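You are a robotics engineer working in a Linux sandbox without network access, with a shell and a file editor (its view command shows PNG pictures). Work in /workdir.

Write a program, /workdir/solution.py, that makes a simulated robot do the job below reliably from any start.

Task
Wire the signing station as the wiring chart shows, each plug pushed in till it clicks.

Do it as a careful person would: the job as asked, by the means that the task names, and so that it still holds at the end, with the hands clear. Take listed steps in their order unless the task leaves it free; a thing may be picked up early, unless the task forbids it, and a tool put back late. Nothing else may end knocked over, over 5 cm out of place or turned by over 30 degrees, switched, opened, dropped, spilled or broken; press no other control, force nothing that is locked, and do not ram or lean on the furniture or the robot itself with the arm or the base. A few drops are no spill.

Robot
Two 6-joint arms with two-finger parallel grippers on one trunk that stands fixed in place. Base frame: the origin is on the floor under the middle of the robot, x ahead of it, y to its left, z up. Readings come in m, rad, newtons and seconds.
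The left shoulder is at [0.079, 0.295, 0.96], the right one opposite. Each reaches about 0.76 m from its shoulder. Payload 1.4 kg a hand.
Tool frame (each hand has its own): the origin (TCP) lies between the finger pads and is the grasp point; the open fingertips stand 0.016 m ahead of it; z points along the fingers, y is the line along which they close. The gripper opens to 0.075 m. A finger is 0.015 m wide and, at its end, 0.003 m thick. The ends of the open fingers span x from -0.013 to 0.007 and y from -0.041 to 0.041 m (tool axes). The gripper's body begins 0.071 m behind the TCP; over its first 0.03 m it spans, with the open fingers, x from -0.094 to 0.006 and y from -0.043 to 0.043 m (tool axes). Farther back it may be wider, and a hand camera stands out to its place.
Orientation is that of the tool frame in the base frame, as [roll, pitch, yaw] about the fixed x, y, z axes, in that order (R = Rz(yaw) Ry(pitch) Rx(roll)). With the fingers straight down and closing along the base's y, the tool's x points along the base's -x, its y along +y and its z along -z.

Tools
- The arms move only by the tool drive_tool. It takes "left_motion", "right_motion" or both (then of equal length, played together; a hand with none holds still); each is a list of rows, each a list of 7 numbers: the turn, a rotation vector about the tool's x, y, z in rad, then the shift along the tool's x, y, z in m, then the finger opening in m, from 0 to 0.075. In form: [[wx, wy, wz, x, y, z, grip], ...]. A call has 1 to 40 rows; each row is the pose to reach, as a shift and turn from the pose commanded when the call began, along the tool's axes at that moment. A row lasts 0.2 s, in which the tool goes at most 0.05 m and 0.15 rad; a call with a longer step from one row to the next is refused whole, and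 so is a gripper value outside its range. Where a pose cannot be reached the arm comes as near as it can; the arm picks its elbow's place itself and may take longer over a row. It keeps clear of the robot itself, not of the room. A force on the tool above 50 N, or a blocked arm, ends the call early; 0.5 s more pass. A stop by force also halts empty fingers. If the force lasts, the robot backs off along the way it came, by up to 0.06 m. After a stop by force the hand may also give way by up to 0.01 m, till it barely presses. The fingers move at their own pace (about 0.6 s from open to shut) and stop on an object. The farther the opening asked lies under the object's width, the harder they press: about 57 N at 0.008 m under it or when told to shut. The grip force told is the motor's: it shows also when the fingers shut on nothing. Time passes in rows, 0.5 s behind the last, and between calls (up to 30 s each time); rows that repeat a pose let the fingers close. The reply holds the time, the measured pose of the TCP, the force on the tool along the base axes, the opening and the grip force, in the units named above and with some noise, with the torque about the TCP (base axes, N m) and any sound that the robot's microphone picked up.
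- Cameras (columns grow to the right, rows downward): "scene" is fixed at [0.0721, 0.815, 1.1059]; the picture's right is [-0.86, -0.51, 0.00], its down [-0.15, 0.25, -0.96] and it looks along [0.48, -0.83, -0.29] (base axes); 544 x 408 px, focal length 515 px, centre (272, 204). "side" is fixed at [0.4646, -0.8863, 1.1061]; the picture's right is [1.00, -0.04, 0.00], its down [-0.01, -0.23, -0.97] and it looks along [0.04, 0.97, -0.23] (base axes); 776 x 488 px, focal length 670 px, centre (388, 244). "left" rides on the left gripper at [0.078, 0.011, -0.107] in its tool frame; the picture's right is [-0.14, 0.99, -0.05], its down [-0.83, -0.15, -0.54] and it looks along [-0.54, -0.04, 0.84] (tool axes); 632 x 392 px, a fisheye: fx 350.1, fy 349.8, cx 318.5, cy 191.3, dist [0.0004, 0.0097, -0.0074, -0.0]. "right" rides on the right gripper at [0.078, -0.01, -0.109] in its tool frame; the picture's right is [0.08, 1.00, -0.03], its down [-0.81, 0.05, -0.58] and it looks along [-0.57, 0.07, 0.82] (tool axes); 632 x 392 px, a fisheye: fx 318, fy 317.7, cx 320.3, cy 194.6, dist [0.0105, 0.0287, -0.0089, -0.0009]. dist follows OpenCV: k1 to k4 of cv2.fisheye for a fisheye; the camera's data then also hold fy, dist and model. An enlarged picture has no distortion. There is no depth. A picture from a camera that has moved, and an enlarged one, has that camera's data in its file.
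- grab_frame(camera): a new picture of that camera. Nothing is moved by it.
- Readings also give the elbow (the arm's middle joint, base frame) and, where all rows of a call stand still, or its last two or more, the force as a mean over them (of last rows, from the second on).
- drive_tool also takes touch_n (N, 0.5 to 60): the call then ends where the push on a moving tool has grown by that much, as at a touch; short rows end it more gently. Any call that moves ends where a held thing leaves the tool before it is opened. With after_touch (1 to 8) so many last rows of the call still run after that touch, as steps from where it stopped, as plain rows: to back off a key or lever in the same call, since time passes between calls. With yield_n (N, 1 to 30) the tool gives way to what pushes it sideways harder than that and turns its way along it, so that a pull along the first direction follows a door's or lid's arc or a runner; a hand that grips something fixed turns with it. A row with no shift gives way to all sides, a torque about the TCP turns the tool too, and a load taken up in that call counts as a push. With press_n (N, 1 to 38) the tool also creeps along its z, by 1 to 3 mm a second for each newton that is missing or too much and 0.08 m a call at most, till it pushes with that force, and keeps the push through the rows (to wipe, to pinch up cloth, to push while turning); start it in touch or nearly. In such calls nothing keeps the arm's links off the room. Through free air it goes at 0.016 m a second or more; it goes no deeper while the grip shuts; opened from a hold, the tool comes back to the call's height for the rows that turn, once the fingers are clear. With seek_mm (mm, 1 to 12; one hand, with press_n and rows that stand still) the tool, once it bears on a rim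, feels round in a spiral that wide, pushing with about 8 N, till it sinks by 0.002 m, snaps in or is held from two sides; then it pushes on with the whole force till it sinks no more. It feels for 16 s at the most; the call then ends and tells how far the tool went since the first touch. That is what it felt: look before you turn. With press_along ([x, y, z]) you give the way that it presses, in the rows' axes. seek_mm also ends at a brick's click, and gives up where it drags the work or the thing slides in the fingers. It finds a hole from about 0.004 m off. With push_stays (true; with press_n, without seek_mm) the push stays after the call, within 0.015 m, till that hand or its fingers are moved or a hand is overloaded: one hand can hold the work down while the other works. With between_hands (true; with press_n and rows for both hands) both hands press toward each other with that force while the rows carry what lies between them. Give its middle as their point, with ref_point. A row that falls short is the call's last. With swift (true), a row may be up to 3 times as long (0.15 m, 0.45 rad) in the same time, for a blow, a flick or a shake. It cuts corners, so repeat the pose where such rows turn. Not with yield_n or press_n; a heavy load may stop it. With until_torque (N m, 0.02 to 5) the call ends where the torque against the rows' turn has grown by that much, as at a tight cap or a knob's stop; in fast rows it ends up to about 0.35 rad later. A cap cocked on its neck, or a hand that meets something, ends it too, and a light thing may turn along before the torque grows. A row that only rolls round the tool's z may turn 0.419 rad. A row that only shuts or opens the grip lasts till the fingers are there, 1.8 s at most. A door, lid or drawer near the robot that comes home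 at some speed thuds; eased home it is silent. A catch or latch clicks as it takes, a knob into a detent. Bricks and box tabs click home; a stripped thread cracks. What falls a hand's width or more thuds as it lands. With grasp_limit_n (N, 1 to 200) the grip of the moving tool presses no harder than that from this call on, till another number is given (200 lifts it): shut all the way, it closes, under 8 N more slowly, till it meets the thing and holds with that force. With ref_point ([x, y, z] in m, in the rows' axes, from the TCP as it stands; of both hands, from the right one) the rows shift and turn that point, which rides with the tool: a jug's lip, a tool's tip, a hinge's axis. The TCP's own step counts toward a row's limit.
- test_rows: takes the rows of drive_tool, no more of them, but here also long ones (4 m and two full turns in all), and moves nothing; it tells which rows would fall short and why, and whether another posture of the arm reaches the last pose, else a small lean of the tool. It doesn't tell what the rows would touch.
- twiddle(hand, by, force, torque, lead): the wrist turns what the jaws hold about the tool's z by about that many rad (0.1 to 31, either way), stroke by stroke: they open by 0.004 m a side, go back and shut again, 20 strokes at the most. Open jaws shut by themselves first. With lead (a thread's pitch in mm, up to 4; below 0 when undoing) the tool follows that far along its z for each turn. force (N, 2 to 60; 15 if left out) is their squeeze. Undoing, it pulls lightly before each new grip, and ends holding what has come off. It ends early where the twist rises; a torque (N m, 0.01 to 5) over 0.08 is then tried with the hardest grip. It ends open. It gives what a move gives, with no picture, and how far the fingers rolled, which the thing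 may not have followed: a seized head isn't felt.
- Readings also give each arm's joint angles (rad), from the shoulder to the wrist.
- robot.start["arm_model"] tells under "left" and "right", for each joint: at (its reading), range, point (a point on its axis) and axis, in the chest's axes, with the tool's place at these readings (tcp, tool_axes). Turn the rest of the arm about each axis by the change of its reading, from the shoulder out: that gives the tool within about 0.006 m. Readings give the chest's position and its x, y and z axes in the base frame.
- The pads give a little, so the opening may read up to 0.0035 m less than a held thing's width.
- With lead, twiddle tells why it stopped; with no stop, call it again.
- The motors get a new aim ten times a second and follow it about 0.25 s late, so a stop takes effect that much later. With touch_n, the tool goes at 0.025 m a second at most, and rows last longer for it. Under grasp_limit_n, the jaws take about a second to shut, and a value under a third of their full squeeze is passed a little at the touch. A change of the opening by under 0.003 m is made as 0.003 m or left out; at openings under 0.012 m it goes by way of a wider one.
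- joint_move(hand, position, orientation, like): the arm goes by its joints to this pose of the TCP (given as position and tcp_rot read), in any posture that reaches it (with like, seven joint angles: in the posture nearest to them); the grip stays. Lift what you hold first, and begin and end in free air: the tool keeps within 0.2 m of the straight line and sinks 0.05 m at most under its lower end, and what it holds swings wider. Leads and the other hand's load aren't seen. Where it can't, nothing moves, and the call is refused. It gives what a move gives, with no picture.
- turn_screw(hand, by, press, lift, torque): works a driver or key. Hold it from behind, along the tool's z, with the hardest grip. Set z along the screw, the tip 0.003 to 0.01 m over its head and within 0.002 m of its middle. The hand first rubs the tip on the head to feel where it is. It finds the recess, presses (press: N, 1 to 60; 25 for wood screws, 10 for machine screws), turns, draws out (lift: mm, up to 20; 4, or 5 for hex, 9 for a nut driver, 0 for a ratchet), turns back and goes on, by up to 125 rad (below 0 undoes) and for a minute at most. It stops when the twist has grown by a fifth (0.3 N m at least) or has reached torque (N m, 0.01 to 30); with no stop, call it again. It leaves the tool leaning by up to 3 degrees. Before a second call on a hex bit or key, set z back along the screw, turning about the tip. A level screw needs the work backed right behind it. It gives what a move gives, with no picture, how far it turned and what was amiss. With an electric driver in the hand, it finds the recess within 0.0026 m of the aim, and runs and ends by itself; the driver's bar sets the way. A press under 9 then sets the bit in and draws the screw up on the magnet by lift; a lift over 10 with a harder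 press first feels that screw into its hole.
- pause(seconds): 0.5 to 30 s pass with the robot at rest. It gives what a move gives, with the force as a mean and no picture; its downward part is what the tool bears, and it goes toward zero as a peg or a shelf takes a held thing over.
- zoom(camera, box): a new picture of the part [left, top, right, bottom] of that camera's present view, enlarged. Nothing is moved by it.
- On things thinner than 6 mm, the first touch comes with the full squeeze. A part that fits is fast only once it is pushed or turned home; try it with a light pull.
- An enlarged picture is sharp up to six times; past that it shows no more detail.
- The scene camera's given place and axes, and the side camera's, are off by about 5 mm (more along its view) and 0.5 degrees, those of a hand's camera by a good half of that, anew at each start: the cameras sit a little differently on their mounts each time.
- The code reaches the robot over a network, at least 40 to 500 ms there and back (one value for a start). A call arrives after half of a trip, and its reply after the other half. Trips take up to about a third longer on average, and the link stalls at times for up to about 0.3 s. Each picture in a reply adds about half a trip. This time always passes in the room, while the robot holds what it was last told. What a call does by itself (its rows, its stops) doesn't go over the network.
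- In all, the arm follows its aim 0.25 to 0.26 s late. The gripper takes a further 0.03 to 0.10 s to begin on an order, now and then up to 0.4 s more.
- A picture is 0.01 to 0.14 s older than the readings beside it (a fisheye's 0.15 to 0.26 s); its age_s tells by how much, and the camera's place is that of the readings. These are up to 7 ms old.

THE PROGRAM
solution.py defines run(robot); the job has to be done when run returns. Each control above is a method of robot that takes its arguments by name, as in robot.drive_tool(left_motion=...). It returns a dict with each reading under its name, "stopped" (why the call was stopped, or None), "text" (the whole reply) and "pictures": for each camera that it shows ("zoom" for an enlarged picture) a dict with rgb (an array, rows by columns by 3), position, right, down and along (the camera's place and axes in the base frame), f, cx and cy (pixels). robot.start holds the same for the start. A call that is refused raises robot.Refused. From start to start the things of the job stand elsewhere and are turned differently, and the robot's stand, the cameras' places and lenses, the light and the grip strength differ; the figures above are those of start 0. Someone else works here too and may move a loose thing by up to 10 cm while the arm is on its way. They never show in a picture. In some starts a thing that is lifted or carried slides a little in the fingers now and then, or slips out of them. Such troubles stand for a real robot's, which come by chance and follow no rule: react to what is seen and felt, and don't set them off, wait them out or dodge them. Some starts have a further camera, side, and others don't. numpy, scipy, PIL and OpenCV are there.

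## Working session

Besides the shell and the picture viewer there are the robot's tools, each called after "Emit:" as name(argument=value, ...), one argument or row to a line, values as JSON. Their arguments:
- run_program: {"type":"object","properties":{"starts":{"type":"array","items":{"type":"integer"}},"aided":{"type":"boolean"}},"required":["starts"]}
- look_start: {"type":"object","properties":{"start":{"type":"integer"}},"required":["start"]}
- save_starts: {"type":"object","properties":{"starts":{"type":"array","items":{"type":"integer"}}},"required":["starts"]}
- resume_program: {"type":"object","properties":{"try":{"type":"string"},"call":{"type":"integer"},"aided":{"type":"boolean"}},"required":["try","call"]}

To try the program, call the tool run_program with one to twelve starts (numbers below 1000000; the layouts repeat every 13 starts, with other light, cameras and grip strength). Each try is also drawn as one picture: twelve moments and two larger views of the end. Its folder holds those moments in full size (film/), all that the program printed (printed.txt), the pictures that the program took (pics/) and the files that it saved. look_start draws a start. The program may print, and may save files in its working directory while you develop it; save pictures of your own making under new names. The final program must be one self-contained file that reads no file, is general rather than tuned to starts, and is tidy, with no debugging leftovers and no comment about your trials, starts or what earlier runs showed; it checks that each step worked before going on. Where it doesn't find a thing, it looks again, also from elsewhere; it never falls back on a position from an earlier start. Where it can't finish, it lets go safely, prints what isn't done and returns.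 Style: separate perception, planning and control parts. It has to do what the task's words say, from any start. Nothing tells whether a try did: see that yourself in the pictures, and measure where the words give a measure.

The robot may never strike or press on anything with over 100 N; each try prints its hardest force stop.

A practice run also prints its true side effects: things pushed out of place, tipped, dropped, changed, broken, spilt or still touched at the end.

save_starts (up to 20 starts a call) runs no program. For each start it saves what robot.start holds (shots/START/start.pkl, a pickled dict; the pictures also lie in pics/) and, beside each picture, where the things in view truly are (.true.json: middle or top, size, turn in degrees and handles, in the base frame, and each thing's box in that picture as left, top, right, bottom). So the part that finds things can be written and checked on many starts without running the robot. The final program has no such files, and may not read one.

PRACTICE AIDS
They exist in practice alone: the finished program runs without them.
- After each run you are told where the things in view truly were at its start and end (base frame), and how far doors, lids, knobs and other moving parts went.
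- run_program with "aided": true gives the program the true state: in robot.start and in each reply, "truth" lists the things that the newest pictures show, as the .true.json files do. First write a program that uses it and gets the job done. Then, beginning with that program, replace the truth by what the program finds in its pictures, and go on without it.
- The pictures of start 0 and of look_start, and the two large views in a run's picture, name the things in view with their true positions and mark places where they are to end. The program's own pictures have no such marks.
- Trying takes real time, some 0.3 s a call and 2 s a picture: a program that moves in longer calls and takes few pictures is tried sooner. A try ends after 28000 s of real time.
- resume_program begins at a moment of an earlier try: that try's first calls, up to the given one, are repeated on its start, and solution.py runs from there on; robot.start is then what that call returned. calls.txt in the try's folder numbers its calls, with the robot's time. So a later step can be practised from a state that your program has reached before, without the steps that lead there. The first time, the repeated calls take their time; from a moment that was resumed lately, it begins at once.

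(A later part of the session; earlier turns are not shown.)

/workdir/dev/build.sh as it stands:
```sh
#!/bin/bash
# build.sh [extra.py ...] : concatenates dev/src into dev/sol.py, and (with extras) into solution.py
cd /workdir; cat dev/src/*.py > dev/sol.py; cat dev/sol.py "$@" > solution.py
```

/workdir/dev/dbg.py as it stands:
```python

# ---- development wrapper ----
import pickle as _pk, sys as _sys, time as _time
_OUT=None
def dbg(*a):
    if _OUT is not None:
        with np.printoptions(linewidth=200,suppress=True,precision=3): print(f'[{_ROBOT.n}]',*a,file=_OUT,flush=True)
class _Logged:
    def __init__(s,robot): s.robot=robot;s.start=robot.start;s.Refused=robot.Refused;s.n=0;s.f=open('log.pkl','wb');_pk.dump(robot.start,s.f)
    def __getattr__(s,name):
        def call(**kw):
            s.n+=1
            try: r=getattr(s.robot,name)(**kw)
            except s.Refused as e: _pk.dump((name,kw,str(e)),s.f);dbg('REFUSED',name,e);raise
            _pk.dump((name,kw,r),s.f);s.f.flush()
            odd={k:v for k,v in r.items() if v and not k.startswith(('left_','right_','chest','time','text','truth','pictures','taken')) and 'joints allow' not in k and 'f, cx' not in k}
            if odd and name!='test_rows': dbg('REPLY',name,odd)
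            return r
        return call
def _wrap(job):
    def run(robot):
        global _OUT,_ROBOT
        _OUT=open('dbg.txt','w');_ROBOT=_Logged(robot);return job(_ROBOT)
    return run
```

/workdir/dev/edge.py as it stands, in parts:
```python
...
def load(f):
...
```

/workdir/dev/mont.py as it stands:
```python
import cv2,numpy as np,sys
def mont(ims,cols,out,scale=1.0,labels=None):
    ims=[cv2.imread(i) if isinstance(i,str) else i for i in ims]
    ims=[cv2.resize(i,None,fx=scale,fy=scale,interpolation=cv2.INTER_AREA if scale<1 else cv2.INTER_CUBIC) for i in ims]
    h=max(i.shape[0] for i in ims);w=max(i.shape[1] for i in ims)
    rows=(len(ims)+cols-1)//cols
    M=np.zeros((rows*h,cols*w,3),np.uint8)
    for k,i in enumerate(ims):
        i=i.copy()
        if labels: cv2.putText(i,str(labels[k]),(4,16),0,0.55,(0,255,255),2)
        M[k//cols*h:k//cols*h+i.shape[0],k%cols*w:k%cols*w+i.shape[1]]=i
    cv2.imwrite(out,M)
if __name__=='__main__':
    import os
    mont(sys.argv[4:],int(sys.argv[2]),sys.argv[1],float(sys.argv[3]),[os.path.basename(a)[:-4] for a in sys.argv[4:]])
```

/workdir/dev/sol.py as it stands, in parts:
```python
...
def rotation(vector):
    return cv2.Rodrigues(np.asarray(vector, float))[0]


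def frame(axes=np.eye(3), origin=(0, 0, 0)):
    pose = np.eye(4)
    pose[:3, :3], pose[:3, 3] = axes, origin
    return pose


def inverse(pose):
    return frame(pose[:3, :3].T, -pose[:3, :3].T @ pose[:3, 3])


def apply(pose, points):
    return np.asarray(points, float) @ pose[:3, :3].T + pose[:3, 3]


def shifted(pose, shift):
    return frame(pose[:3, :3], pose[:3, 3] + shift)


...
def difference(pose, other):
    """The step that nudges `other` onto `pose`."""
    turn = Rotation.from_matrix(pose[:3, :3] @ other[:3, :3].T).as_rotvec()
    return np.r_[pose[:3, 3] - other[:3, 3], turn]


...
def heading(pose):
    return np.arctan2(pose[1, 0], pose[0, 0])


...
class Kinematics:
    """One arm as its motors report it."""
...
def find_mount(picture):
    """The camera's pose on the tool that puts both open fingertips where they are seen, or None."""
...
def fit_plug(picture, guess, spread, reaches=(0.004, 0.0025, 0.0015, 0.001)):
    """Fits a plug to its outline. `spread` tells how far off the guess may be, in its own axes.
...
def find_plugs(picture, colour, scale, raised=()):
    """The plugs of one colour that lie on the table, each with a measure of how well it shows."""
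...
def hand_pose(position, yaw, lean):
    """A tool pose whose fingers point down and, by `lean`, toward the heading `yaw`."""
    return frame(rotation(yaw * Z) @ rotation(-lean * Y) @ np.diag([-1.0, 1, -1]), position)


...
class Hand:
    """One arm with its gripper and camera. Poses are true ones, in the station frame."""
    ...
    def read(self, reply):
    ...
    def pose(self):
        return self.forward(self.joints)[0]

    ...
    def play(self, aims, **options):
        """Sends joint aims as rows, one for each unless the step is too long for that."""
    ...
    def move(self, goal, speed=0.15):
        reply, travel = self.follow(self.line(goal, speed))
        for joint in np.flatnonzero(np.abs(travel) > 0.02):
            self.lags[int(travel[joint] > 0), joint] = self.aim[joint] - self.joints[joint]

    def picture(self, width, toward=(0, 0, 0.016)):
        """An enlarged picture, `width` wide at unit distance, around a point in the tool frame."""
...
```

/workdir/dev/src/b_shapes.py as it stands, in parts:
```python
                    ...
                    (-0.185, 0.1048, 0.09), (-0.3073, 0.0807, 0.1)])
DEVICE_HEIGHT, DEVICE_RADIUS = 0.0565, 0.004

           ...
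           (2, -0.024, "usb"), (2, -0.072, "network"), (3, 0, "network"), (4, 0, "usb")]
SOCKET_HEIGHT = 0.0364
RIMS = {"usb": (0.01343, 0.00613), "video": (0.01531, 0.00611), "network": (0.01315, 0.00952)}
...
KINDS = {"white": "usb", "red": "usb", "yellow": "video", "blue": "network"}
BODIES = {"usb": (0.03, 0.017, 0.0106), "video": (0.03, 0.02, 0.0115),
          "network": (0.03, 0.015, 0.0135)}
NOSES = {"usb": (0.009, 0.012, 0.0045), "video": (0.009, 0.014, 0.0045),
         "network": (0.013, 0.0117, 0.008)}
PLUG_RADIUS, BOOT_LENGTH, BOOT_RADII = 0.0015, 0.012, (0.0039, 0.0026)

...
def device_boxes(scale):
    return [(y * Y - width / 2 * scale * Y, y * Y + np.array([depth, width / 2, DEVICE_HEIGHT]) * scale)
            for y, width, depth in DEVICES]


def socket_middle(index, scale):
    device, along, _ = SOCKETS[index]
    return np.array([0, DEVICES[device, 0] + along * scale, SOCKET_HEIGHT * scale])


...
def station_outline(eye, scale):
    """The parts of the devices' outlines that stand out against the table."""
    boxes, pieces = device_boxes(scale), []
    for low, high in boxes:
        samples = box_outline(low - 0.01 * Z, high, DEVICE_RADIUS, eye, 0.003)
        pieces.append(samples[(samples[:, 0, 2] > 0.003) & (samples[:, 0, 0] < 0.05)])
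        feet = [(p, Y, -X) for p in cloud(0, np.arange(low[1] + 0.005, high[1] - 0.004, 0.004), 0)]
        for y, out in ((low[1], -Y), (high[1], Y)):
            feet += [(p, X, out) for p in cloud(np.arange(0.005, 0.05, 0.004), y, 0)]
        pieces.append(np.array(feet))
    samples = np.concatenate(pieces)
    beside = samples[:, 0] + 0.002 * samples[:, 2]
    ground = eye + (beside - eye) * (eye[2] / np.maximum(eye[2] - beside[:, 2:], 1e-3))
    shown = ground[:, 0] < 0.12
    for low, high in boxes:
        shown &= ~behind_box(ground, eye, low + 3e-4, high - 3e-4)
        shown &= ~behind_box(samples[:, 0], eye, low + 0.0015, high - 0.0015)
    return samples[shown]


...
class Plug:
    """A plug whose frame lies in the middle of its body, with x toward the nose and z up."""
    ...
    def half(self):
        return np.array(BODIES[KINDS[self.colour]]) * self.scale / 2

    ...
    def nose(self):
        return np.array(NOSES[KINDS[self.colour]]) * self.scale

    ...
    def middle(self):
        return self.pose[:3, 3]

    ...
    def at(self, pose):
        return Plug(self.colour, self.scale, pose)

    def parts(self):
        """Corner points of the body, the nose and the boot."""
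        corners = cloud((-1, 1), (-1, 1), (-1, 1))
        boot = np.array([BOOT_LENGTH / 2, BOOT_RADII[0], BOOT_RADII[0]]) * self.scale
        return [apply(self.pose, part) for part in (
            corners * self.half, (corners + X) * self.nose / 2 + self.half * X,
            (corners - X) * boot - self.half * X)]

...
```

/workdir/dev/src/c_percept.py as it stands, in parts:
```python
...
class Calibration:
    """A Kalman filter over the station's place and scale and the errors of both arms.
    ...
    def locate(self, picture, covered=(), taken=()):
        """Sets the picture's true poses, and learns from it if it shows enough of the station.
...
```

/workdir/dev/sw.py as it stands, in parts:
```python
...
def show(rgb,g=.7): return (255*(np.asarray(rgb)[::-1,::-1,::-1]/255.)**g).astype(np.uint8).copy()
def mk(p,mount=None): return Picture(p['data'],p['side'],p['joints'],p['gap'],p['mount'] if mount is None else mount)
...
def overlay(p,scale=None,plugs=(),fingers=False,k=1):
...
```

View /workdir/v/a.png

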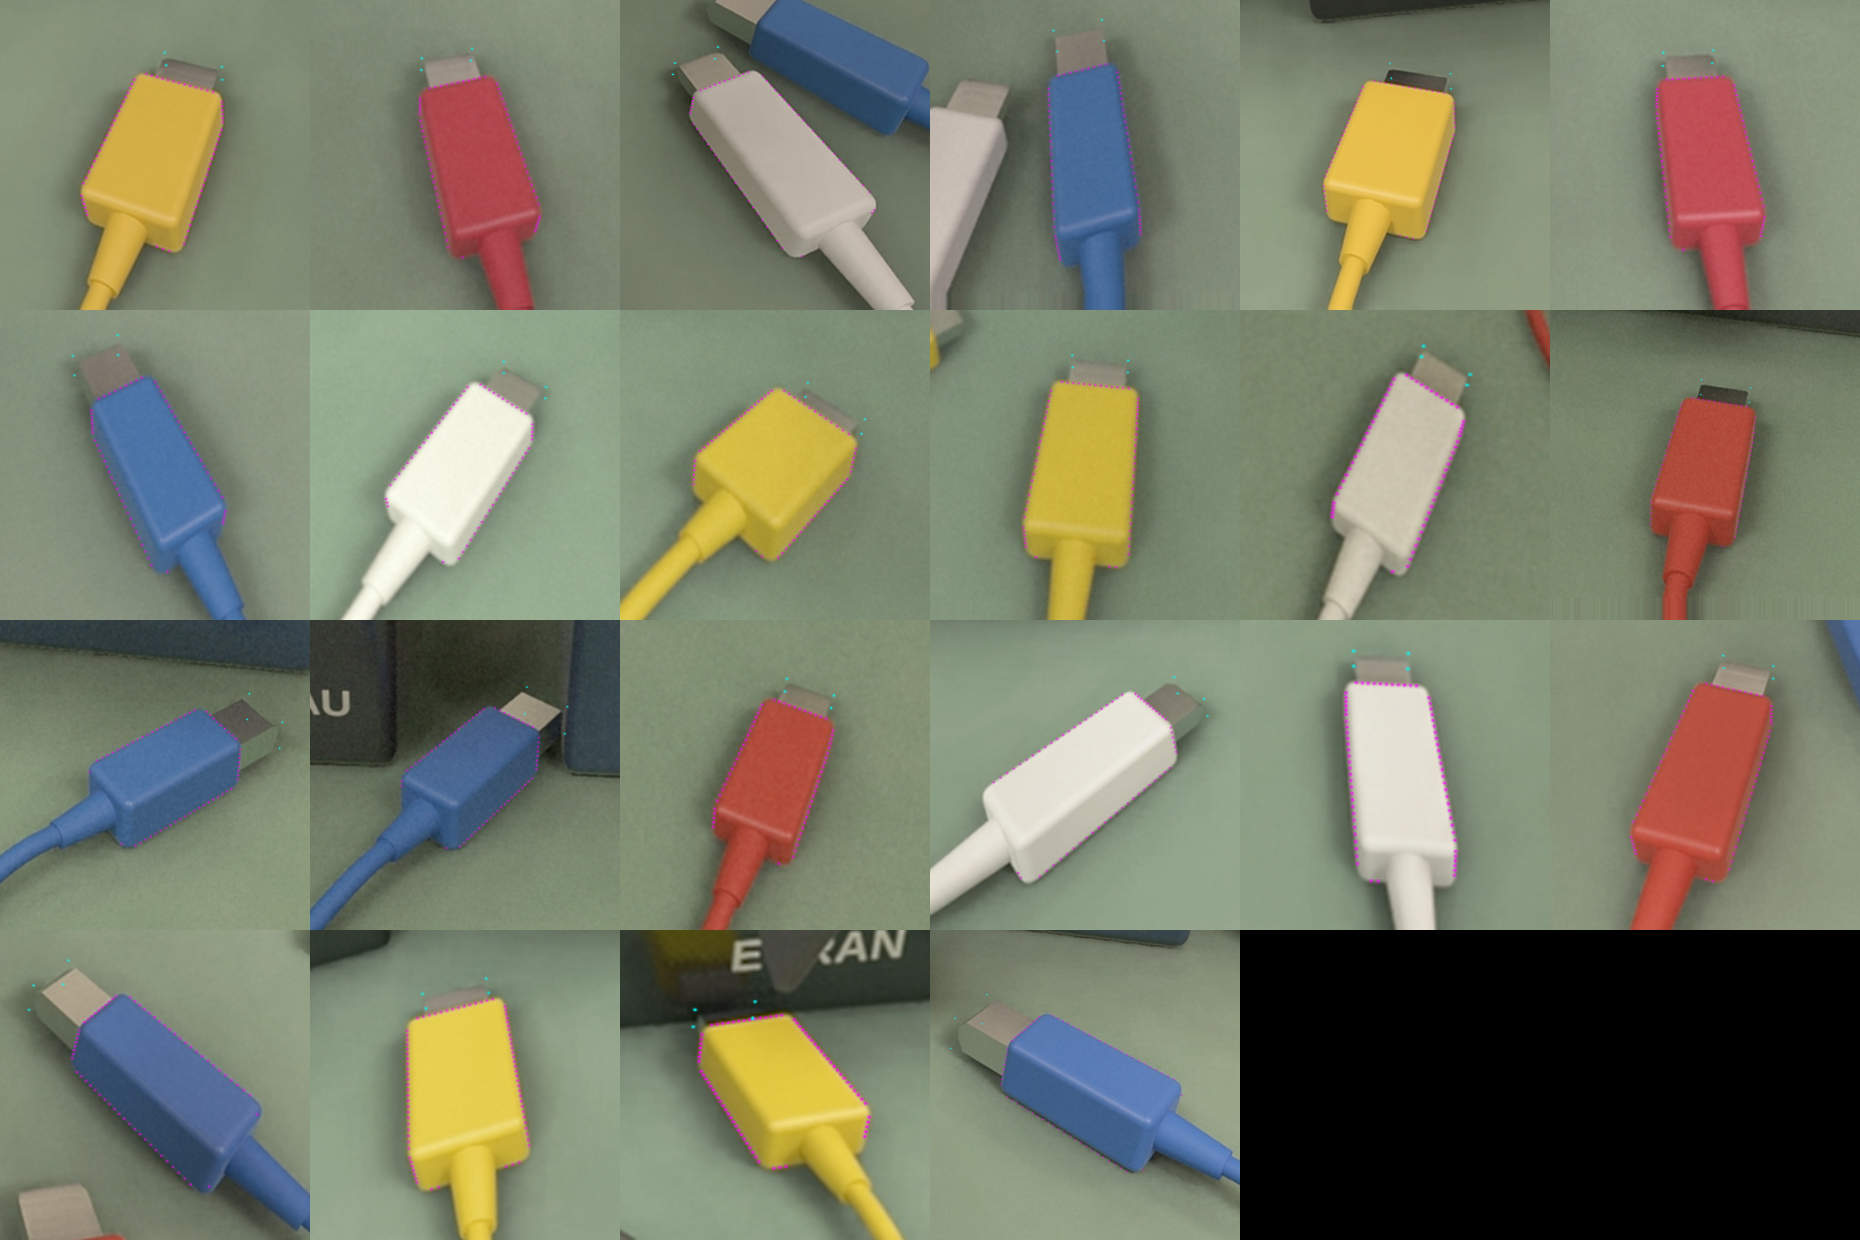

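```bash
cd /workdir && python3 - <<'E'
t=open('dev/src/b_shapes.py').read()
t=t.replace("0.0565, 0.004","0.0577, 0.004").replace("SOCKET_HEIGHT = 0.0364","SOCKET_HEIGHT, LABEL_HEIGHT = 0.0376, 0.018")
t=t.replace("""{"usb": (0.03, 0.017, 0.0106), "video": (0.03, 0.02, 0.0115),
          "network": (0.03, 0.015, 0.0135)}""","""{"usb": (0.0303, 0.017, 0.0104), "video": (0.0303, 0.01995, 0.01115),
          "network": (0.0303, 0.015, 0.01345)}""").replace("(0.009, 0.012","(0.0085, 0.012").replace("(0.009, 0.014","(0.0085, 0.014").replace("(0.013, 0.0117","(0.0125, 0.0117").replace("= 0.0015, 0.012","= 0.0016, 0.012")
t=t.replace("high[1] - 0.004, 0.004), 0)]","high[1] - 0.004, 0.004), foot)]").replace("0.004), y, 0)]","0.004), y, foot)]").replace("boxes, pieces = device_boxes(scale), []","boxes, pieces, foot = device_boxes(scale), [], 0.3 * DEVICE_RADIUS").replace("2] > 0.003)","2] > DEVICE_RADIUS)")
open('dev/src/b_shapes.py','w').write(t)
t=open('dev/src/c_percept.py').read()
t=t.replace("0.0168","LABEL_HEIGHT")
open('dev/src/c_percept.py','w').write(t)
E
cat > dev/x_common.py <<'E'
LEAN=.45
def ypr(P): return np.degrees(Rotation.from_matrix(P[:3,:3]).as_euler('xyz'))
class Ex:
    def __init__(s,robot):
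        s.robot=robot;s.C=C=Calibration({a:Kinematics(robot.start,a) for a in ('left','right')});s.H={a:Hand(robot,a,C) for a in C.arms};s.f=open('pp.pkl','wb');s.taken=[]
    def base(s,p,y,t): return inverse(s.C.station)@hand_pose(p,y,t)
    def rec(s,p,tag,**k):
        _pk.dump(dict(data=dict(rgb=p.rgb.astype(np.uint8),f=p.focal,cx=p.centre[0]+.5,cy=p.centre[1]+.5),side=p.side,joints=p.joints,gap=p.gap,mount=p.mount,camera=p.camera,tag=tag,scale=s.C.scale,n=_ROBOT.n,**k),s.f);s.f.flush()
    def look(s,h,w,tag,tw=(0,0,.03),rec=True,**k):
        p=h.picture(w,tw);ok=s.C.locate(p,taken=s.taken,**k);dbg(h.side,tag,ok,'%d/%d/%d m%.1f'%p.stats[:4],list(p.sockets),s.C.state[:5])
        if rec: s.rec(p,tag)
        return p
    def setup(s,side):
        h=s.H[side];g=1 if side=='left' else -1
        h.move(s.base([.26,g*.24,.9],0,0));p=h.picture(.8);m=find_mount(p);dbg('mount',None if m is None else difference(m,h.mount)*1e3)
        if m is not None: h.mount=m
        h.move(s.base([.31,g*.22,.95],-g*.3,.44));s.look(h,2.2,'s')
        h.move(hand_pose([-.09,g*.06,.11],0,.6));s.look(h,1.8,'c')
    def held(s,h,tag,w=.9):
        p=s.look(h,w,tag,(-.008,0,.03),rec=False,covered=s.plug.parts())
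        g,q=fit_plug(p,s.plug.at(p.tool@s.plug.pose),(.002,.001,.002,.03,.08,.03));s.plug=g.at(inverse(p.tool)@g.pose)
        s.err=g.tip-socket_middle(s.k,s.C.scale);s.seen=g;s.rec(p,tag,plugs=[(g.colour,g.pose)])
        dbg('  HELD',tag,round(q,2),'tip',s.err*1e3,'rpy',ypr(g.pose),'inhand',difference(s.nominal@s.plug.pose,np.eye(4))*np.repeat([1e3,57.3],3),'kin tip',(s.plug.at(h.pose@s.plug.pose).tip-socket_middle(s.k,s.C.scale))*1e3,'gap',h.gap,'F',h.force)
    def pick(s,h,colour,k):
        C=s.C;s.k=k;y=socket_middle(k,1)[1]
        h.move(hand_pose([-.13,y,.17],0,.1));p=s.look(h,2,'find');L=find_plugs(p,colour,C.scale);dbg([(a.middle,q) for a,q in L]);g=min((a for a,q in L),key=lambda a:abs(a.middle[1]-y))
        s.nominal=hand_pose([-.004,0,.0025-g.half[2]],0,LEAN)@frame(origin=(0,0,-.016));h.grip=2*g.half[1]+.016
        for up in (.04,.015,0):
            goal=shifted(frame(rotation(heading(g.pose)*Z),g.middle)@s.nominal,up*Z);h.move(goal,.15 if up>.02 else .05);p=s.look(h,1.2,'pre',rec=False);g,q=fit_plug(p,g,(.003,.003,.001,.03,.03,.05));s.rec(p,'pre',plugs=[(colour,g.pose)])
            dbg('  plug',q,g.middle*1e3,ypr(g.pose),'tool err',difference(p.tool,goal)*np.repeat([1e3,57.3],3),h.force)
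        s.plug=g.at(inverse(p.tool)@g.pose);h.grip=0;r=h.play([h.aim]*4);dbg(r['text']);s.held(h,'closed')
        h.move(shifted(h.pose,.035*Z),.06);s.held(h,'lifted')
    def goal(s,d,off=(0,0,0)):
        return frame(origin=socket_middle(s.k,s.C.scale)+off+(d-s.plug.half[0]-s.plug.nose[0])*X)@inverse(s.plug.pose)
E
cat > dev/x1.py <<'E'
@_wrap
def run(robot):
    E=Ex(robot);h=E.H['left'];E.setup('left');E.pick(h,'yellow',2)
    h.move(E.goal(-.03),.08);E.held(h,'off30')
    h.move(E.goal(-.004),.03);E.held(h,'off4');E.held(h,'off4',.5)
    along=(h.pose[:3,:3].T@X).tolist()
    r=robot.drive_tool(left_motion=[[0]*7]*10,press_n=30,seek_mm=4,press_along=along);dbg(r['text']);h.read(r);E.held(h,'seek')
    r=robot.drive_tool(left_motion=[[0]*7]*15,press_n=35,press_along=along);dbg(r['text']);h.read(r);E.held(h,'press')
    r=robot.drive_tool(left_motion=[[0]*6+[.04]]*5);dbg(r['text']);h.read(r);E.held(h,'open')
E
dev/build.sh dev/dbg.py dev/x_common.py dev/x1.py
```

```text
(no output)
```

Emit:
run_program(
  starts=[0,2,11],
)

```text
start 0: the program ran to its end; ended at 65 s after 29 calls; force stops 0; side effects: none; picture: runs/009_start0/film.png
truly, at the start (base frame, m): white lead middle [0.279, 0.134, 0.741]; white plug middle [0.427, 0.011, 0.743], turned -75.0 degrees; white plug middle [0.339, 0.348, 0.743], turned -45.0 degrees; yellow lead middle [0.377, 0.261, 0.741]; yellow plug middle [0.428, 0.187, 0.744], turned -108.0 degrees; yellow plug middle [0.463, 0.299, 0.744], turned -100.0 degrees; red lead middle [0.358, -0.11, 0.74]; red plug middle [0.407, 0.068, 0.743], turned -65.0 degrees; red plug middle [0.525, -0.189, 0.743], turned -65.0 degrees; blue lead middle [0.414, -0.107, 0.741]; blue plug middle [0.449, -0.013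, 0.745], turned -51.0 degrees; blue plug middle [0.499, -0.117, 0.745], turned -50.0 degrees
truly, at the end (base frame, m): white lead middle [0.279, 0.134, 0.741]; white plug middle [0.427, 0.011, 0.743], turned -75.0 degrees; white plug middle [0.339, 0.348, 0.743], turned -45.0 degrees; yellow lead middle [0.422, 0.198, 0.741]; yellow plug middle [0.51, 0.171, 0.744], turned -71.0 degrees; yellow plug middle [0.465, 0.279, 0.744], turned -63.0 degrees; red lead middle [0.358, -0.11, 0.74]; red plug middle [0.407, 0.068, 0.743], turned -65.0 degrees; red plug middle [0.525, -0.189, 0.743], turned -65.0 degrees; blue lead middle [0.414, -0.107, 0.741]; blue plug middle [0.449, -0.013, 0.745], turned -51.0 degrees; blue plug middle [0.499, -0.117, 0.745], turned -50.0 degrees; wiring chart middle [0.797, 0.241, 0.893], turned -80.0 degrees; driftwood bird sculpture middle [0.595, 0.596, 0.893], turned -53.0 degrees

start 2: the program ran to its end; ended at 56 s after 29 calls; force stops 0; side effects: the hand isn't clear of sd yellow lead a; picture: runs/009_start2/film.png
truly, at the start (base frame, m): white lead middle [0.316, 0.133, 0.752]; white plug middle [0.322, -0.052, 0.755], turned -142.0 degrees; white plug middle [0.446, 0.152, 0.755], turned -143.0 degrees; yellow lead middle [0.361, 0.065, 0.752]; yellow plug middle [0.388, -0.006, 0.755], turned -113.0 degrees; yellow plug middle [0.429, 0.04, 0.755], turned -159.0 degrees; red lead middle [0.262, -0.211, 0.752]; red plug middle [0.43, -0.128, 0.755], turned -105.0 degrees; red plug middle [0.318, -0.387, 0.755], turned -129.0 degrees; blue lead middle [0.377, -0.231, 0.753]; blue plug middle [0.456, -0.243, 0.756], turned -136.0 degrees; blue plug middle [0.402, -0.323, 0.756], turned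 -147.0 degrees; tumbler middle [0.645, -0.429, 0.796], turned 89.0 degrees
truly, at the end (base frame, m): white lead middle [0.316, 0.133, 0.752]; white plug middle [0.322, -0.052, 0.755], turned -142.0 degrees; white plug middle [0.446, 0.152, 0.755], turned -143.0 degrees; yellow lead middle [0.406, 0.008, 0.752]; yellow plug middle [0.474, -0.052, 0.755], turned -93.0 degrees; yellow plug middle [0.475, 0.047, 0.755], turned -109.0 degrees; red lead middle [0.262, -0.211, 0.752]; red plug middle [0.43, -0.128, 0.755], turned -105.0 degrees; red plug middle [0.318, -0.387, 0.755], turned -129.0 degrees; blue lead middle [0.377, -0.231, 0.753]; blue plug middle [0.456, -0.243, 0.756], turned -136.0 degrees; blue plug middle [0.402, -0.323, 0.756], turned -147.0 degrees; wiring chart middle [0.731, -0.128, 0.908], turned -102.0 degrees; tumbler middle [0.645, -0.429, 0.796], turned 89.0 degrees

start 11: the program ran to its end; ended at 50 s after 29 calls; force stops 0; side effects: none; picture: runs/009_start11/film.png
truly, at the start (base frame, m): white lead middle [0.223, 0.285, 0.735]; white plug middle [0.321, 0.134, 0.738], turned -86.0 degrees; white plug middle [0.351, 0.381, 0.738], turned -123.0 degrees; yellow lead middle [0.33, 0.277, 0.735]; yellow plug middle [0.398, 0.245, 0.739], turned -85.0 degrees; yellow plug middle [0.409, 0.329, 0.739], turned -75.0 degrees; red lead middle [0.275, -0.13, 0.735]; red plug middle [0.35, 0.028, 0.738], turned -76.0 degrees; red plug middle [0.428, -0.241, 0.738], turned -62.0 degrees; blue lead middle [0.365, -0.084, 0.736]; blue plug middle [0.398, 0.01, 0.74], turned -48.0 degrees; blue plug middle [0.436, -0.075, 0.74], turned -25.0 degrees; water jug middle [0.637, -0.384, 0.837], turned -152.0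 degrees; wiring chart middle [0.715, 0.211, 0.893], turned -74.0 degrees
truly, at the end (base frame, m): white lead middle [0.223, 0.285, 0.735]; white plug middle [0.321, 0.134, 0.738], turned -86.0 degrees; white plug middle [0.351, 0.381, 0.738], turned -123.0 degrees; yellow lead middle [0.35, 0.233, 0.735]; yellow plug middle [0.43, 0.213, 0.739], turned -75.0 degrees; yellow plug middle [0.403, 0.313, 0.739], turned -55.0 degrees; red lead middle [0.275, -0.13, 0.735]; red plug middle [0.35, 0.028, 0.738], turned -76.0 degrees; red plug middle [0.428, -0.241, 0.738], turned -62.0 degrees; blue lead middle [0.365, -0.084, 0.736]; blue plug middle [0.398, 0.01, 0.74], turned -48.0 degrees; blue plug middle [0.436, -0.075, 0.74], turned -25.0 degrees; wiring chart middle [0.715, 0.211, 0.893], turned -74.0 degrees; water jug middle [0.637, -0.384, 0.837], turned -152.0 degrees; oven cleaner can middle [0.64, 0.556, 0.84], turned 103.0 degrees
```

```bash
cd /workdir && grep -v -E "^(right_|chest|left_elbow)" runs/009_start0/dbg.txt | cut -c1-330; for s in 2 11; do echo == $s; grep -E "HELD|plug|REPLY|mount" runs/009_start$s/dbg.txt | cut -c1-330; done
cat > dev/pv.py <<'E'
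import sys; sys.path.insert(0,'dev')
from sw import *
def stream(f):
    f=open(f,'rb')
    while True:
        try: yield pickle.load(f)
        except (EOFError,pickle.UnpicklingError): return
if __name__=='__main__':
    ims=[];lab=[]
    tags=sys.argv[2].split(',')
    for d in sys.argv[1].split(','):
        for e in stream(f'runs/{d}/pp.pkl'):
            if e['tag'] in tags or str(e['n']) in tags or tags==['all']:
                p=mk(e);p.camera=e['camera'];ims.append(overlay(p,e['scale'],[Plug(c,e['scale'],P) for c,P in e.get('plugs',[])],True) if p.camera is not None else show(p.rgb));lab.append(f"{d[4:]} {e['n']} {e['tag']}")
    mont(ims,int(sys.argv[3]),'v/a.png',float(sys.argv[4]),lab)
E
python3 dev/pv.py 009_start0,009_start2,009_start11 closed,off30,seek,press 4 .75
```

```text
[2] mount [-0.555 -1.116  2.044  0.383  0.331  0.3  ]
[4] left s True 164/174/195 m4.1 [] [0.554 0.099 0.736 0.205 1.008]
[6] left c True 177/181/146 m0.9 [1, 2, 3, 4] [0.558 0.1   0.739 0.202 1.016]
[8] left find True 179/185/213 m0.7 [] [0.558 0.1   0.739 0.198 1.016]
[8] [(array([-0.108,  0.111,  0.005]), np.float64(0.7605633802816901)), (array([-0.051,  0.213,  0.005]), np.float64(0.9829369485378265))]
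[10] left pre True 64/64/45 m1.6 [2, 3] [0.558 0.099 0.737 0.194 1.016]
[10]   plug 1.0 [-107.713  110.825    5.402] [  0.427   0.135 -30.169] tool err [-0.509 -1.33  -0.009 -0.131 -0.102 -0.36 ] [-0.706 -0.981  1.4  ]
[12] left pre True 28/31/32 m0.1 [] [0.557 0.099 0.737 0.193 1.016]
[12]   plug 1.0 [-107.089  111.315    5.172] [  0.077  -0.248 -30.046] tool err [ 0.962 -1.071  0.118  0.101 -0.377 -0.233] [-0.783 -0.356  2.   ]
[14] left pre False 0/0/0 m0.0 [] [0.557 0.099 0.737 0.193 1.016]
[14]   plug 1.0 [-107.86   111.741    5.114] [ -0.829   0.343 -29.991] tool err [-2.73  -0.078 -0.777  0.467  0.703 -0.052] [-0.591  0.625  2.9  ]
[15] time_s: 28.3
left_position: [0.4168, 0.1909, 0.7538]
left_tcp_rot: [-3.07, 0.428, 2.892]
left_wrist_force: [0.5, -0.2, 1.8]
left_mean force: [0.04, -0.37, 1.48]
left_wrist_torque: [0.05, 0.06, 0.0]
left_finger_gap: 0.0195
left_gripper_force: 57.0
left_joint angles: [0.267, 0.538, 0.0, 2.166, 0.009, 1.508, 0.016]
left joints allow a turn about the tool's z of: [2.094, -2.094]
[16] left closed False 0/3/4 m0.0 [] [0.557 0.099 0.737 0.193 1.016]
[16]   HELD closed 0.87 tip [-85.881  24.331 -33.116] rpy [ -0.425  -1.094 -31.172] inhand [ 2.353  0.059  0.083 -0.143 -1.493 -1.178] kin tip [-85.881  24.331 -33.116] gap 0.0195 F [ 0.452 -0.292  1.8  ]
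[18] left lifted True 37/37/36 m0.4 [3] [0.558 0.1   0.738 0.194 1.015]
[18]   HELD lifted 0.84 tip [-86.07   23.614  -0.38 ] rpy [  0.217  -2.111 -30.957] inhand [ 2.817  0.035 -0.172  0.484 -2.728 -0.885] kin tip [-85.414  23.943  -0.049] gap 0.0195 F [-1.568 -0.203 -2.2  ]
[20] left off30 True 37/37/34 m0.9 [2] [0.557 0.099 0.737 0.19  1.015]
[20]   HELD off30 0.67 tip [-29.94    2.97   -0.415] rpy [-0.402  1.183 -0.466] inhand [ 3.421 -0.063 -0.231 -0.114 -1.643 -1.626] kin tip [-30.183   2.256  -0.665] gap 0.0195 F [-2.459  2.011  0.2  ]
[22] left off4 True 42/42/43 m2.2 [2, 3] [0.558 0.1   0.738 0.193 1.015]
[22]   HELD off4 0.65 tip [-5.626 -3.318 -0.736] rpy [ 0.063  0.172 -0.674] inhand [ 3.969 -0.089 -0.538  0.02  -1.635 -1.482] kin tip [-4.703 -1.676 -0.773] gap 0.0195 F [-3.089  1.409  0.1  ]
[23] left off4 True 23/24/17 m0.9 [2] [0.558 0.1   0.737 0.196 1.014]
[23]   HELD off4 0.84 tip [-5.062 -3.374 -0.99 ] rpy [-0.576 -0.694 -0.634] inhand [ 4.174 -0.186 -0.992 -0.639 -2.439 -1.51 ] kin tip [-4.609 -2.148 -0.931] gap 0.0195 F [-3.089  1.409  0.1  ]
[24] REPLY drive_tool {'the left tool went since the first touch': [0.0023, 0.0043, 0.0105]}
[24] time_s: 57.1
left_position: [0.5139, 0.1742, 0.7899]
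left_tcp_rot: [3.112, 0.121, -2.906]
left_wrist_force: [-15.3, 0.7, -0.3]
left_mean force: [-10.68, -0.3, 0.67]
left_wrist_torque: [-0.06, 0.19, 0.06]
left_finger_gap: 0.0192
left_gripper_force: 57.0
left_joint angles: [0.257, 1.012, 0.0, 1.063, 0.974, 1.655, 0.49]
left joints allow a turn about the tool's z of: [2.618, -1.571]
the left tool went since the first touch: [0.0023, 0.0043, 0.0105]
[25] left seek True 35/42/32 m4.5 [2, 3] [0.559 0.101 0.737 0.198 1.014]
[25]   HELD seek 0.71 tip [  1.875   5.999 -10.035] rpy [ 2.771 15.328 -2.013] inhand [ 4.329 -0.113 -1.087 -0.825 -2.574 -1.602] kin tip [ 3.743  6.782 -9.457] gap 0.0192 F [-14.871   3.667  -0.3  ]
[26] REPLY drive_tool {'left hand out of reach, approached as far as the arm can': "row 8 (row 8: the arm can't take that pose from this posture; short by 0.0 m and 0.0 rad)"}
[26] time_s: 60.7
left_position: [0.5188, 0.1747, 0.7943]
left_tcp_rot: [3.065, -0.033, -2.917]
left_wrist_force: [-17.2, -2.1, 3.4]
left_mean force: [-18.84, -0.36, 1.21]
left_wrist_torque: [0.0, 0.23, 0.18]
left_finger_gap: 0.0192
left_gripper_force: 56.8
left_joint angles: [0.243, 1.368, 0.0, 0.367, 1.471, 1.625, 0.469]
left hand out of reach, approached as far as the arm can: row 8 (row 8: the arm can't take that pose from this posture; short by 0.0 m and 0.0 rad)
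left joints allow a turn about the tool's z of: [0.0, -0.175]
[27] left press True 30/43/30 m3.0 [2, 3] [0.559 0.102 0.736 0.202 1.014]
[27]   HELD press 0.68 tip [  3.171   5.773 -12.557] rpy [ 4.951 23.039 -2.243] inhand [ 6.769 -0.244 -2.591 -1.03  -4.188 -1.966] kin tip [  4.404   7.565 -12.629] gap 0.0192 F [-17.277   1.326   3.4  ]
[28] time_s: 63.9
left_position: [0.5226, 0.1829, 0.7947]
left_tcp_rot: [3.061, -0.023, -2.951]
left_wrist_force: [-15.8, -1.9, 2.9]
left_mean force: [-15.88, -1.77, 2.94]
left_wrist_torque: [-0.05, -0.17, -0.29]
left_finger_gap: 0.0403
left_gripper_force: 0.1
left_joint angles: [0.232, 1.379, 0.0, 0.342, 1.475, 1.635, 0.424]
left joints allow a turn about the tool's z of: [0.0, -0.175]
[29] left open True 39/54/46 m0.5 [2] [0.559 0.102 0.735 0.203 1.014]
[29]   HELD open 0.07 tip [11.1   11.1   -9.687] rpy [ 4.937 20.846 -4.587] inhand [ 7.132 -0.919 -1.05  -1.173 -5.816 -2.3  ] kin tip [11.462 12.032 -9.776] gap 0.0403 F [-15.86    1.303   2.9  ]
== 2
[2] mount [-1.003 -1.537  1.426 -2.44  -0.018  5.074]
[10]   plug 1.0 [-120.227  103.214    6.211] [  1.895   0.183 -10.646] tool err [-0.839 -2.9   -5.806  0.404  0.111 -0.291] [ 2.288 -1.152  0.   ]
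[12]   plug 0.9857142857142858 [-120.131  103.072    6.371] [  0.603   1.405 -10.774] tool err [-1.27  -1.048 -2.439  0.328 -0.133 -0.482] [-0.889 -1.109  2.3  ]
[14]   plug 1.0 [-121.275  104.022    5.94 ] [  0.346   1.646 -10.573] tool err [-0.595 -1.577  1.408 -0.026 -0.096  0.026] [ 0.287 -0.859  1.6  ]
[16]   HELD closed 0.73 tip [-98.085  26.39  -31.844] rpy [ -0.124   1.605 -11.672] inhand [-0.275 -0.011 -2.166  0.04   1.75  -0.866] kin tip [-98.085  26.39  -31.844] gap 0.0186 F [ 0.342 -0.642  2.   ]
[18]   HELD lifted 0.79 tip [-95.038  24.658   8.233] rpy [ -0.527  -1.496 -11.683] inhand [ 0.401 -0.012 -2.6   -0.259 -0.799 -0.66 ] kin tip [-94.419  24.812   8.291] gap 0.0186 F [-0.042  0.196 -1.2  ]
[20]   HELD off30 0.92 tip [-32.126  -0.452   2.919] rpy [-0.482  1.11  -0.526] inhand [ 1.469  0.032 -2.887 -0.644  0.274 -1.108] kin tip [-31.457   0.604   2.423] gap 0.0184 F [-4.426  2.008  0.   ]
[22]   HELD off4 0.7 tip [-4.214 -2.994 -0.44 ] rpy [ 0.068 -1.677  0.193] inhand [ 2.033 -0.21  -3.565 -0.528 -1.614 -0.124] kin tip [-3.728 -1.977 -0.65 ] gap 0.0184 F [-5.165  3.08  -0.1  ]
[23]   HELD off4 0.64 tip [-3.194 -3.387 -0.893] rpy [-0.027 -2.104 -1.006] inhand [ 3.068 -0.167 -4.231 -0.651 -2.058 -1.321] kin tip [-2.822 -2.6   -1.029] gap 0.0184 F [-5.165  3.08  -0.1  ]
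[24] REPLY drive_tool {'left hand out of reach, approached as far as the arm can': "row 10 (row 10: the arm can't take that pose from this posture; short by 0.0 m and 0.0 rad)", 'the left tool went since the first touch': [0.0024, 0.0025, -0.0023]}
[25]   HELD seek 0.72 tip [  1.798  -0.719 -17.032] rpy [ 0.826  9.915 -3.605] inhand [ 2.723  0.041 -3.861 -0.949 -0.969 -1.264] kin tip [  2.786   1.164 -16.674] gap 0.0184 F [-5.915 -2.978  0.7  ]
[26] REPLY drive_tool {'left hand out of reach, approached as far as the arm can': "row 1 (row 1: the arm can't take that pose from this posture; short by 0.0 m and 0.0 rad)"}
[27]   HELD press 0.83 tip [  1.99    1.097 -16.355] rpy [ 0.591 10.012 -3.89 ] inhand [ 2.943  0.053 -3.989 -1.172 -1.142 -1.731] kin tip [  2.691   2.79  -16.52 ] gap 0.0184 F [-7.957 -1.019 -1.2  ]
[29]   HELD open 0.16 tip [ 11.905   5.231 -12.051] rpy [-0.619  7.264 -1.353] inhand [ 2.185  4.198 -3.6   -1.952 -1.719  0.087] kin tip [12.53   4.324 -9.481] gap 0.0392 F [-3.781 -4.533  2.3  ]
== 11
[2] mount [ 2.663 -0.336 -0.428  1.423  1.184 -1.43 ]
[10]   plug 1.0 [-52.601 118.449   5.754] [ 0.715 -0.108 -4.647] tool err [-0.618 -2.004 -1.564  0.021  0.566 -0.277] [ 1.026 -0.564  1.3  ]
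[12]   plug 0.9342105263157895 [-52.544 118.575   5.695] [ 0.35  0.2  -4.6 ] tool err [ 0.912 -1.529  1.888 -0.335 -0.156 -0.23 ] [ 0.204 -1.248  0.1  ]
[14]   plug 0.9333333333333333 [-51.415 120.18    5.658] [ 0.573  0.684 -4.485] tool err [-0.094  0.573  0.247 -0.27  -0.388  0.031] [-0.149  0.328  1.2  ]
[16]   HELD closed 0.8 tip [-26.638  40.801 -34.053] rpy [-0.074  1.063 -4.699] inhand [ 0.53   0.247  0.113  0.207  1.526 -0.221] kin tip [-27.228  40.962 -34.453] gap 0.0201 F [-0.922  0.556  2.6  ]
[18]   HELD lifted 0.67 tip [-26.39   38.476  -0.506] rpy [-0.684 -1.061 -6.854] inhand [ 1.796 -0.063 -0.822 -0.416 -1.    -2.317] kin tip [-25.751  39.214  -0.135] gap 0.0201 F [-0.574 -0.413 -1.7  ]
[20]   HELD off30 0.7 tip [-29.313   0.553  -0.604] rpy [-0.269  1.564  0.008] inhand [ 1.741 -0.056 -0.474 -0.712  0.51  -2.302] kin tip [-29.35   -0.427  -0.49 ] gap 0.0201 F [-1.499  1.361  1.   ]
[22]   HELD off4 0.75 tip [-5.02   1.139 -0.559] rpy [ 0.034 -1.803 -0.065] inhand [ 3.006 -0.026 -1.548 -0.795 -1.769 -2.216] kin tip [-4.258  1.939 -0.257] gap 0.0201 F [-2.058  1.046  0.8  ]
[23]   HELD off4 0.75 tip [-4.146  0.893 -0.893] rpy [-0.061 -2.214 -0.387] inhand [ 3.852 -0.237 -2.063 -0.945 -2.108 -2.539] kin tip [-3.558  1.508 -0.671] gap 0.0201 F [-2.058  1.046  0.8  ]
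[24] REPLY drive_tool {'the left tool went since the first touch': [0.0037, -0.0015, 0.0054]}
[25]   HELD seek 0.8 tip [ 5.404 -1.07  -1.896] rpy [ 5.141  7.99  -0.128] inhand [ 3.983 -0.147 -1.971 -1.506 -2.868 -2.532] kin tip [ 6.623 -0.935 -1.417] gap 0.0201 F [-9.683  1.511  9.7  ]
[27]   HELD press 0.81 tip [ 8.684 -0.603 -4.273] rpy [ 5.804 22.638 -1.08 ] inhand [ 4.87  -0.121 -2.38  -2.025 -3.538 -2.759] kin tip [ 8.684 -0.603 -4.273] gap 0.0201 F [-23.     3.73  16.1 ]
[29]   HELD open 0.29 tip [20.47   2.761 -2.647] rpy [ 5.656 18.922 -1.969] inhand [ 5.7    0.042 -0.415 -2.464 -5.936 -1.401] kin tip [20.47   2.761 -2.647] gap 0.0399 F [-19.449   4.963  12.5  ]
```

View /workdir/v/a.png

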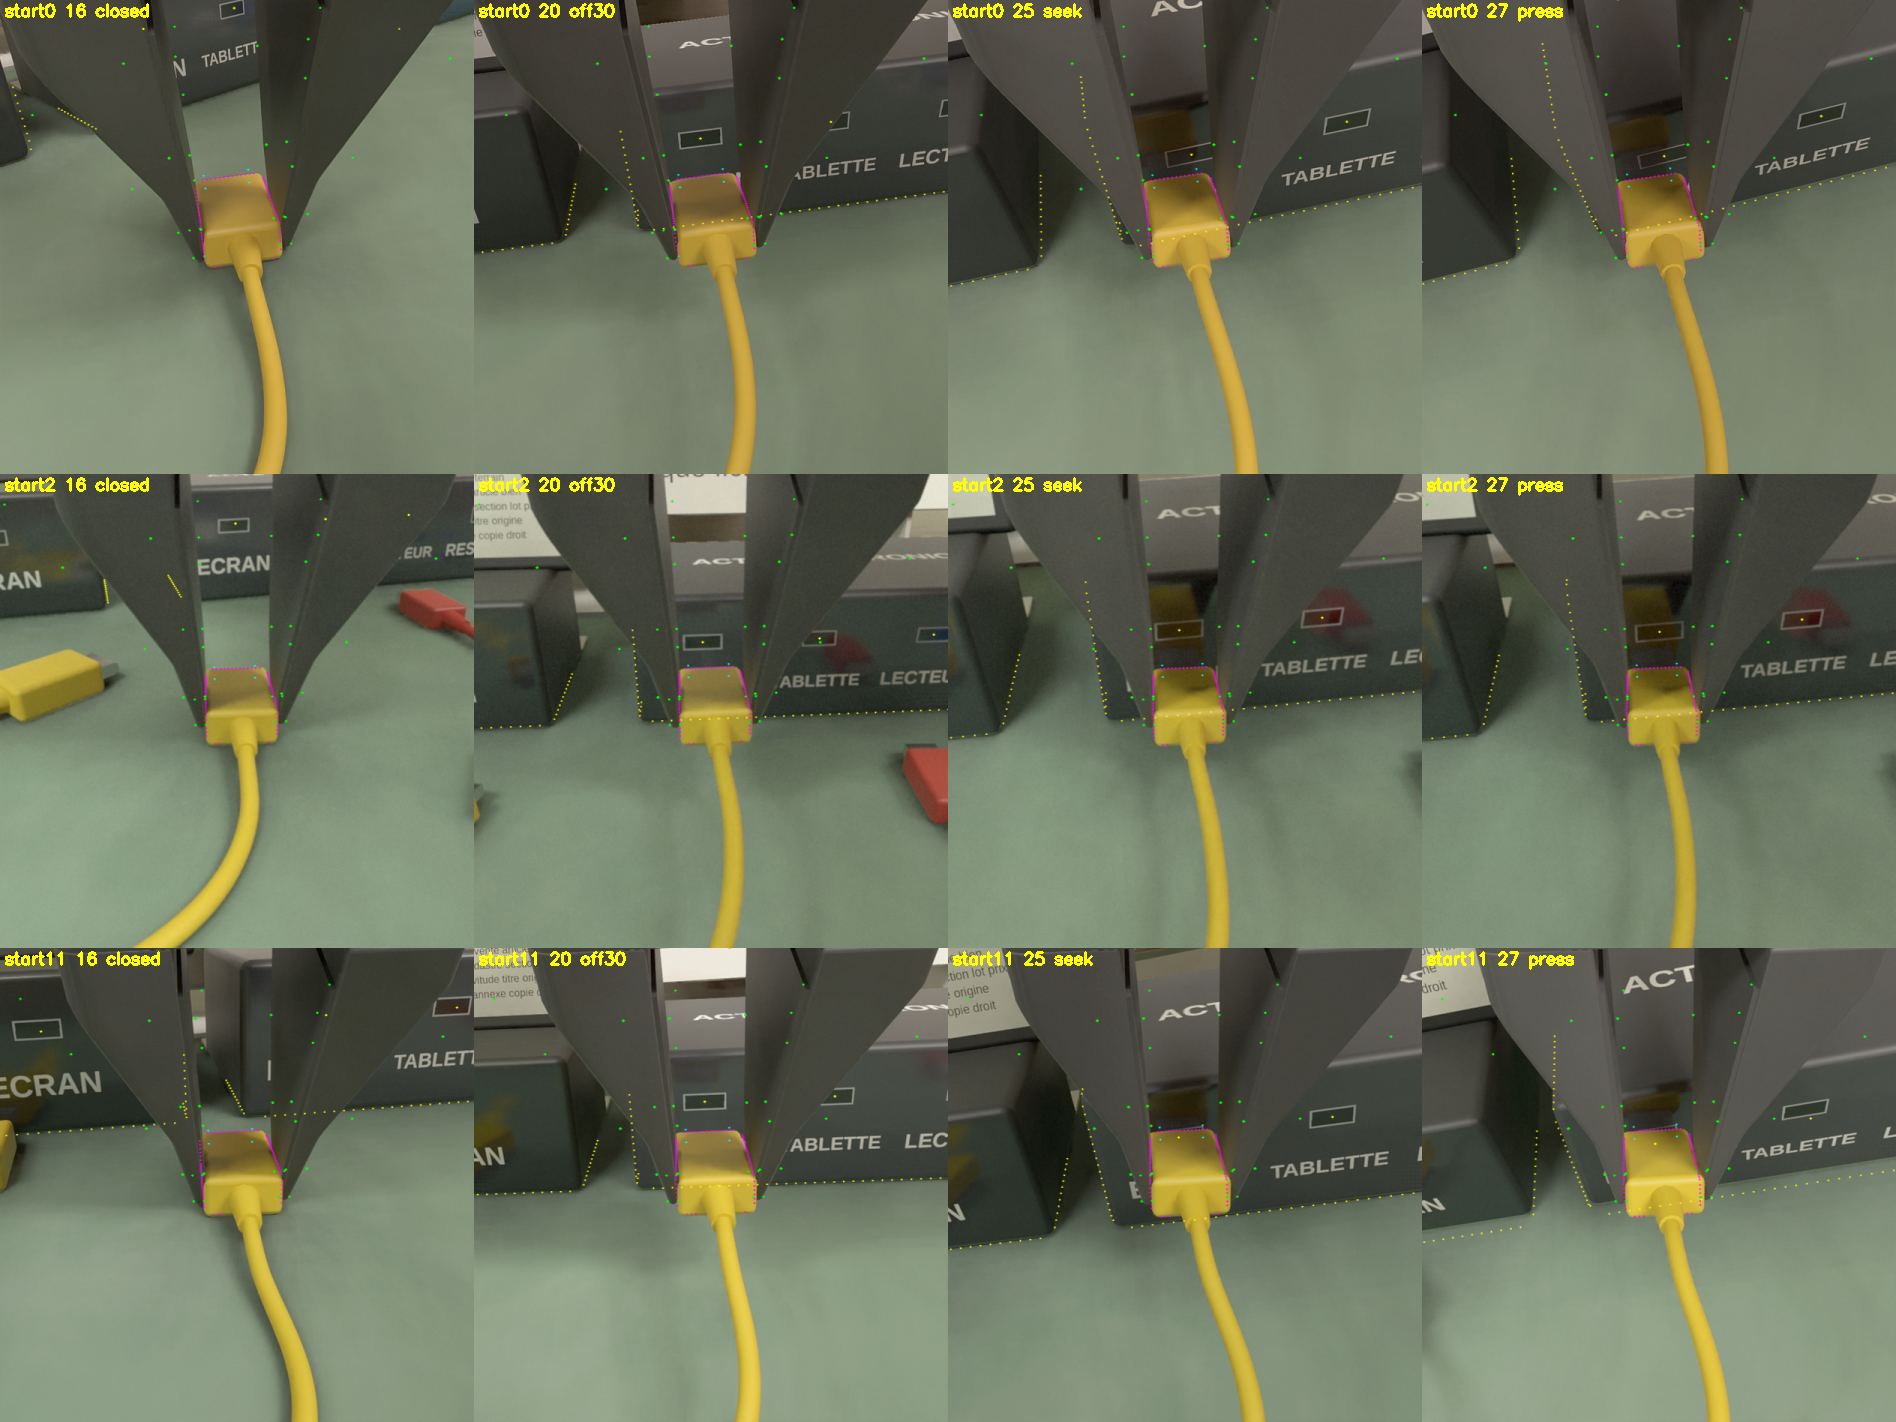

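```bash
cd /workdir
python3 - <<'E'
import sys; sys.path.insert(0,'dev')
from pv import *
ims=[];raw=[]
for s in (0,2,11):
    for e in stream(f'runs/009_start{s}/pp.pkl'):
        if e['n']==23:
            p=mk(e);p.camera=e['camera'];ims.append(overlay(p,e['scale'],[Plug(c,e['scale'],P) for c,P in e.get('plugs',[])],True,2)[360:960,330:960]);raw.append(overlay(p,k=2)[360:960,330:960])
mont(raw+ims,3,'v/a.png',1)
st=pickle.load(open('shots/0/start.pkl','rb'));K=Kinematics(st,'left');print(apply(inverse(K.tool),K.points),K.axes@K.tool[:3,:3],K.limits)
E
```

```text
[[ 0.273  0.083  0.057]
 [ 0.254  0.078  0.016]
 [ 0.199  0.066 -0.243]
 [-0.044  0.001 -0.24 ]
 [-0.082 -0.01  -0.166]
 [-0.044  0.    -0.131]] [[-0.    -0.009  1.   ]
 [-0.259  0.966  0.009]
 [-0.259  0.966  0.009]
 [-0.259  0.966  0.009]
 [-0.966 -0.259  0.   ]
 [ 0.     0.    -1.   ]] [[-2.583 -1.536  0.035 -1.536  0.035 -2.059]
 [ 3.019  2.059  3.054  1.536  3.107  2.059]]
```

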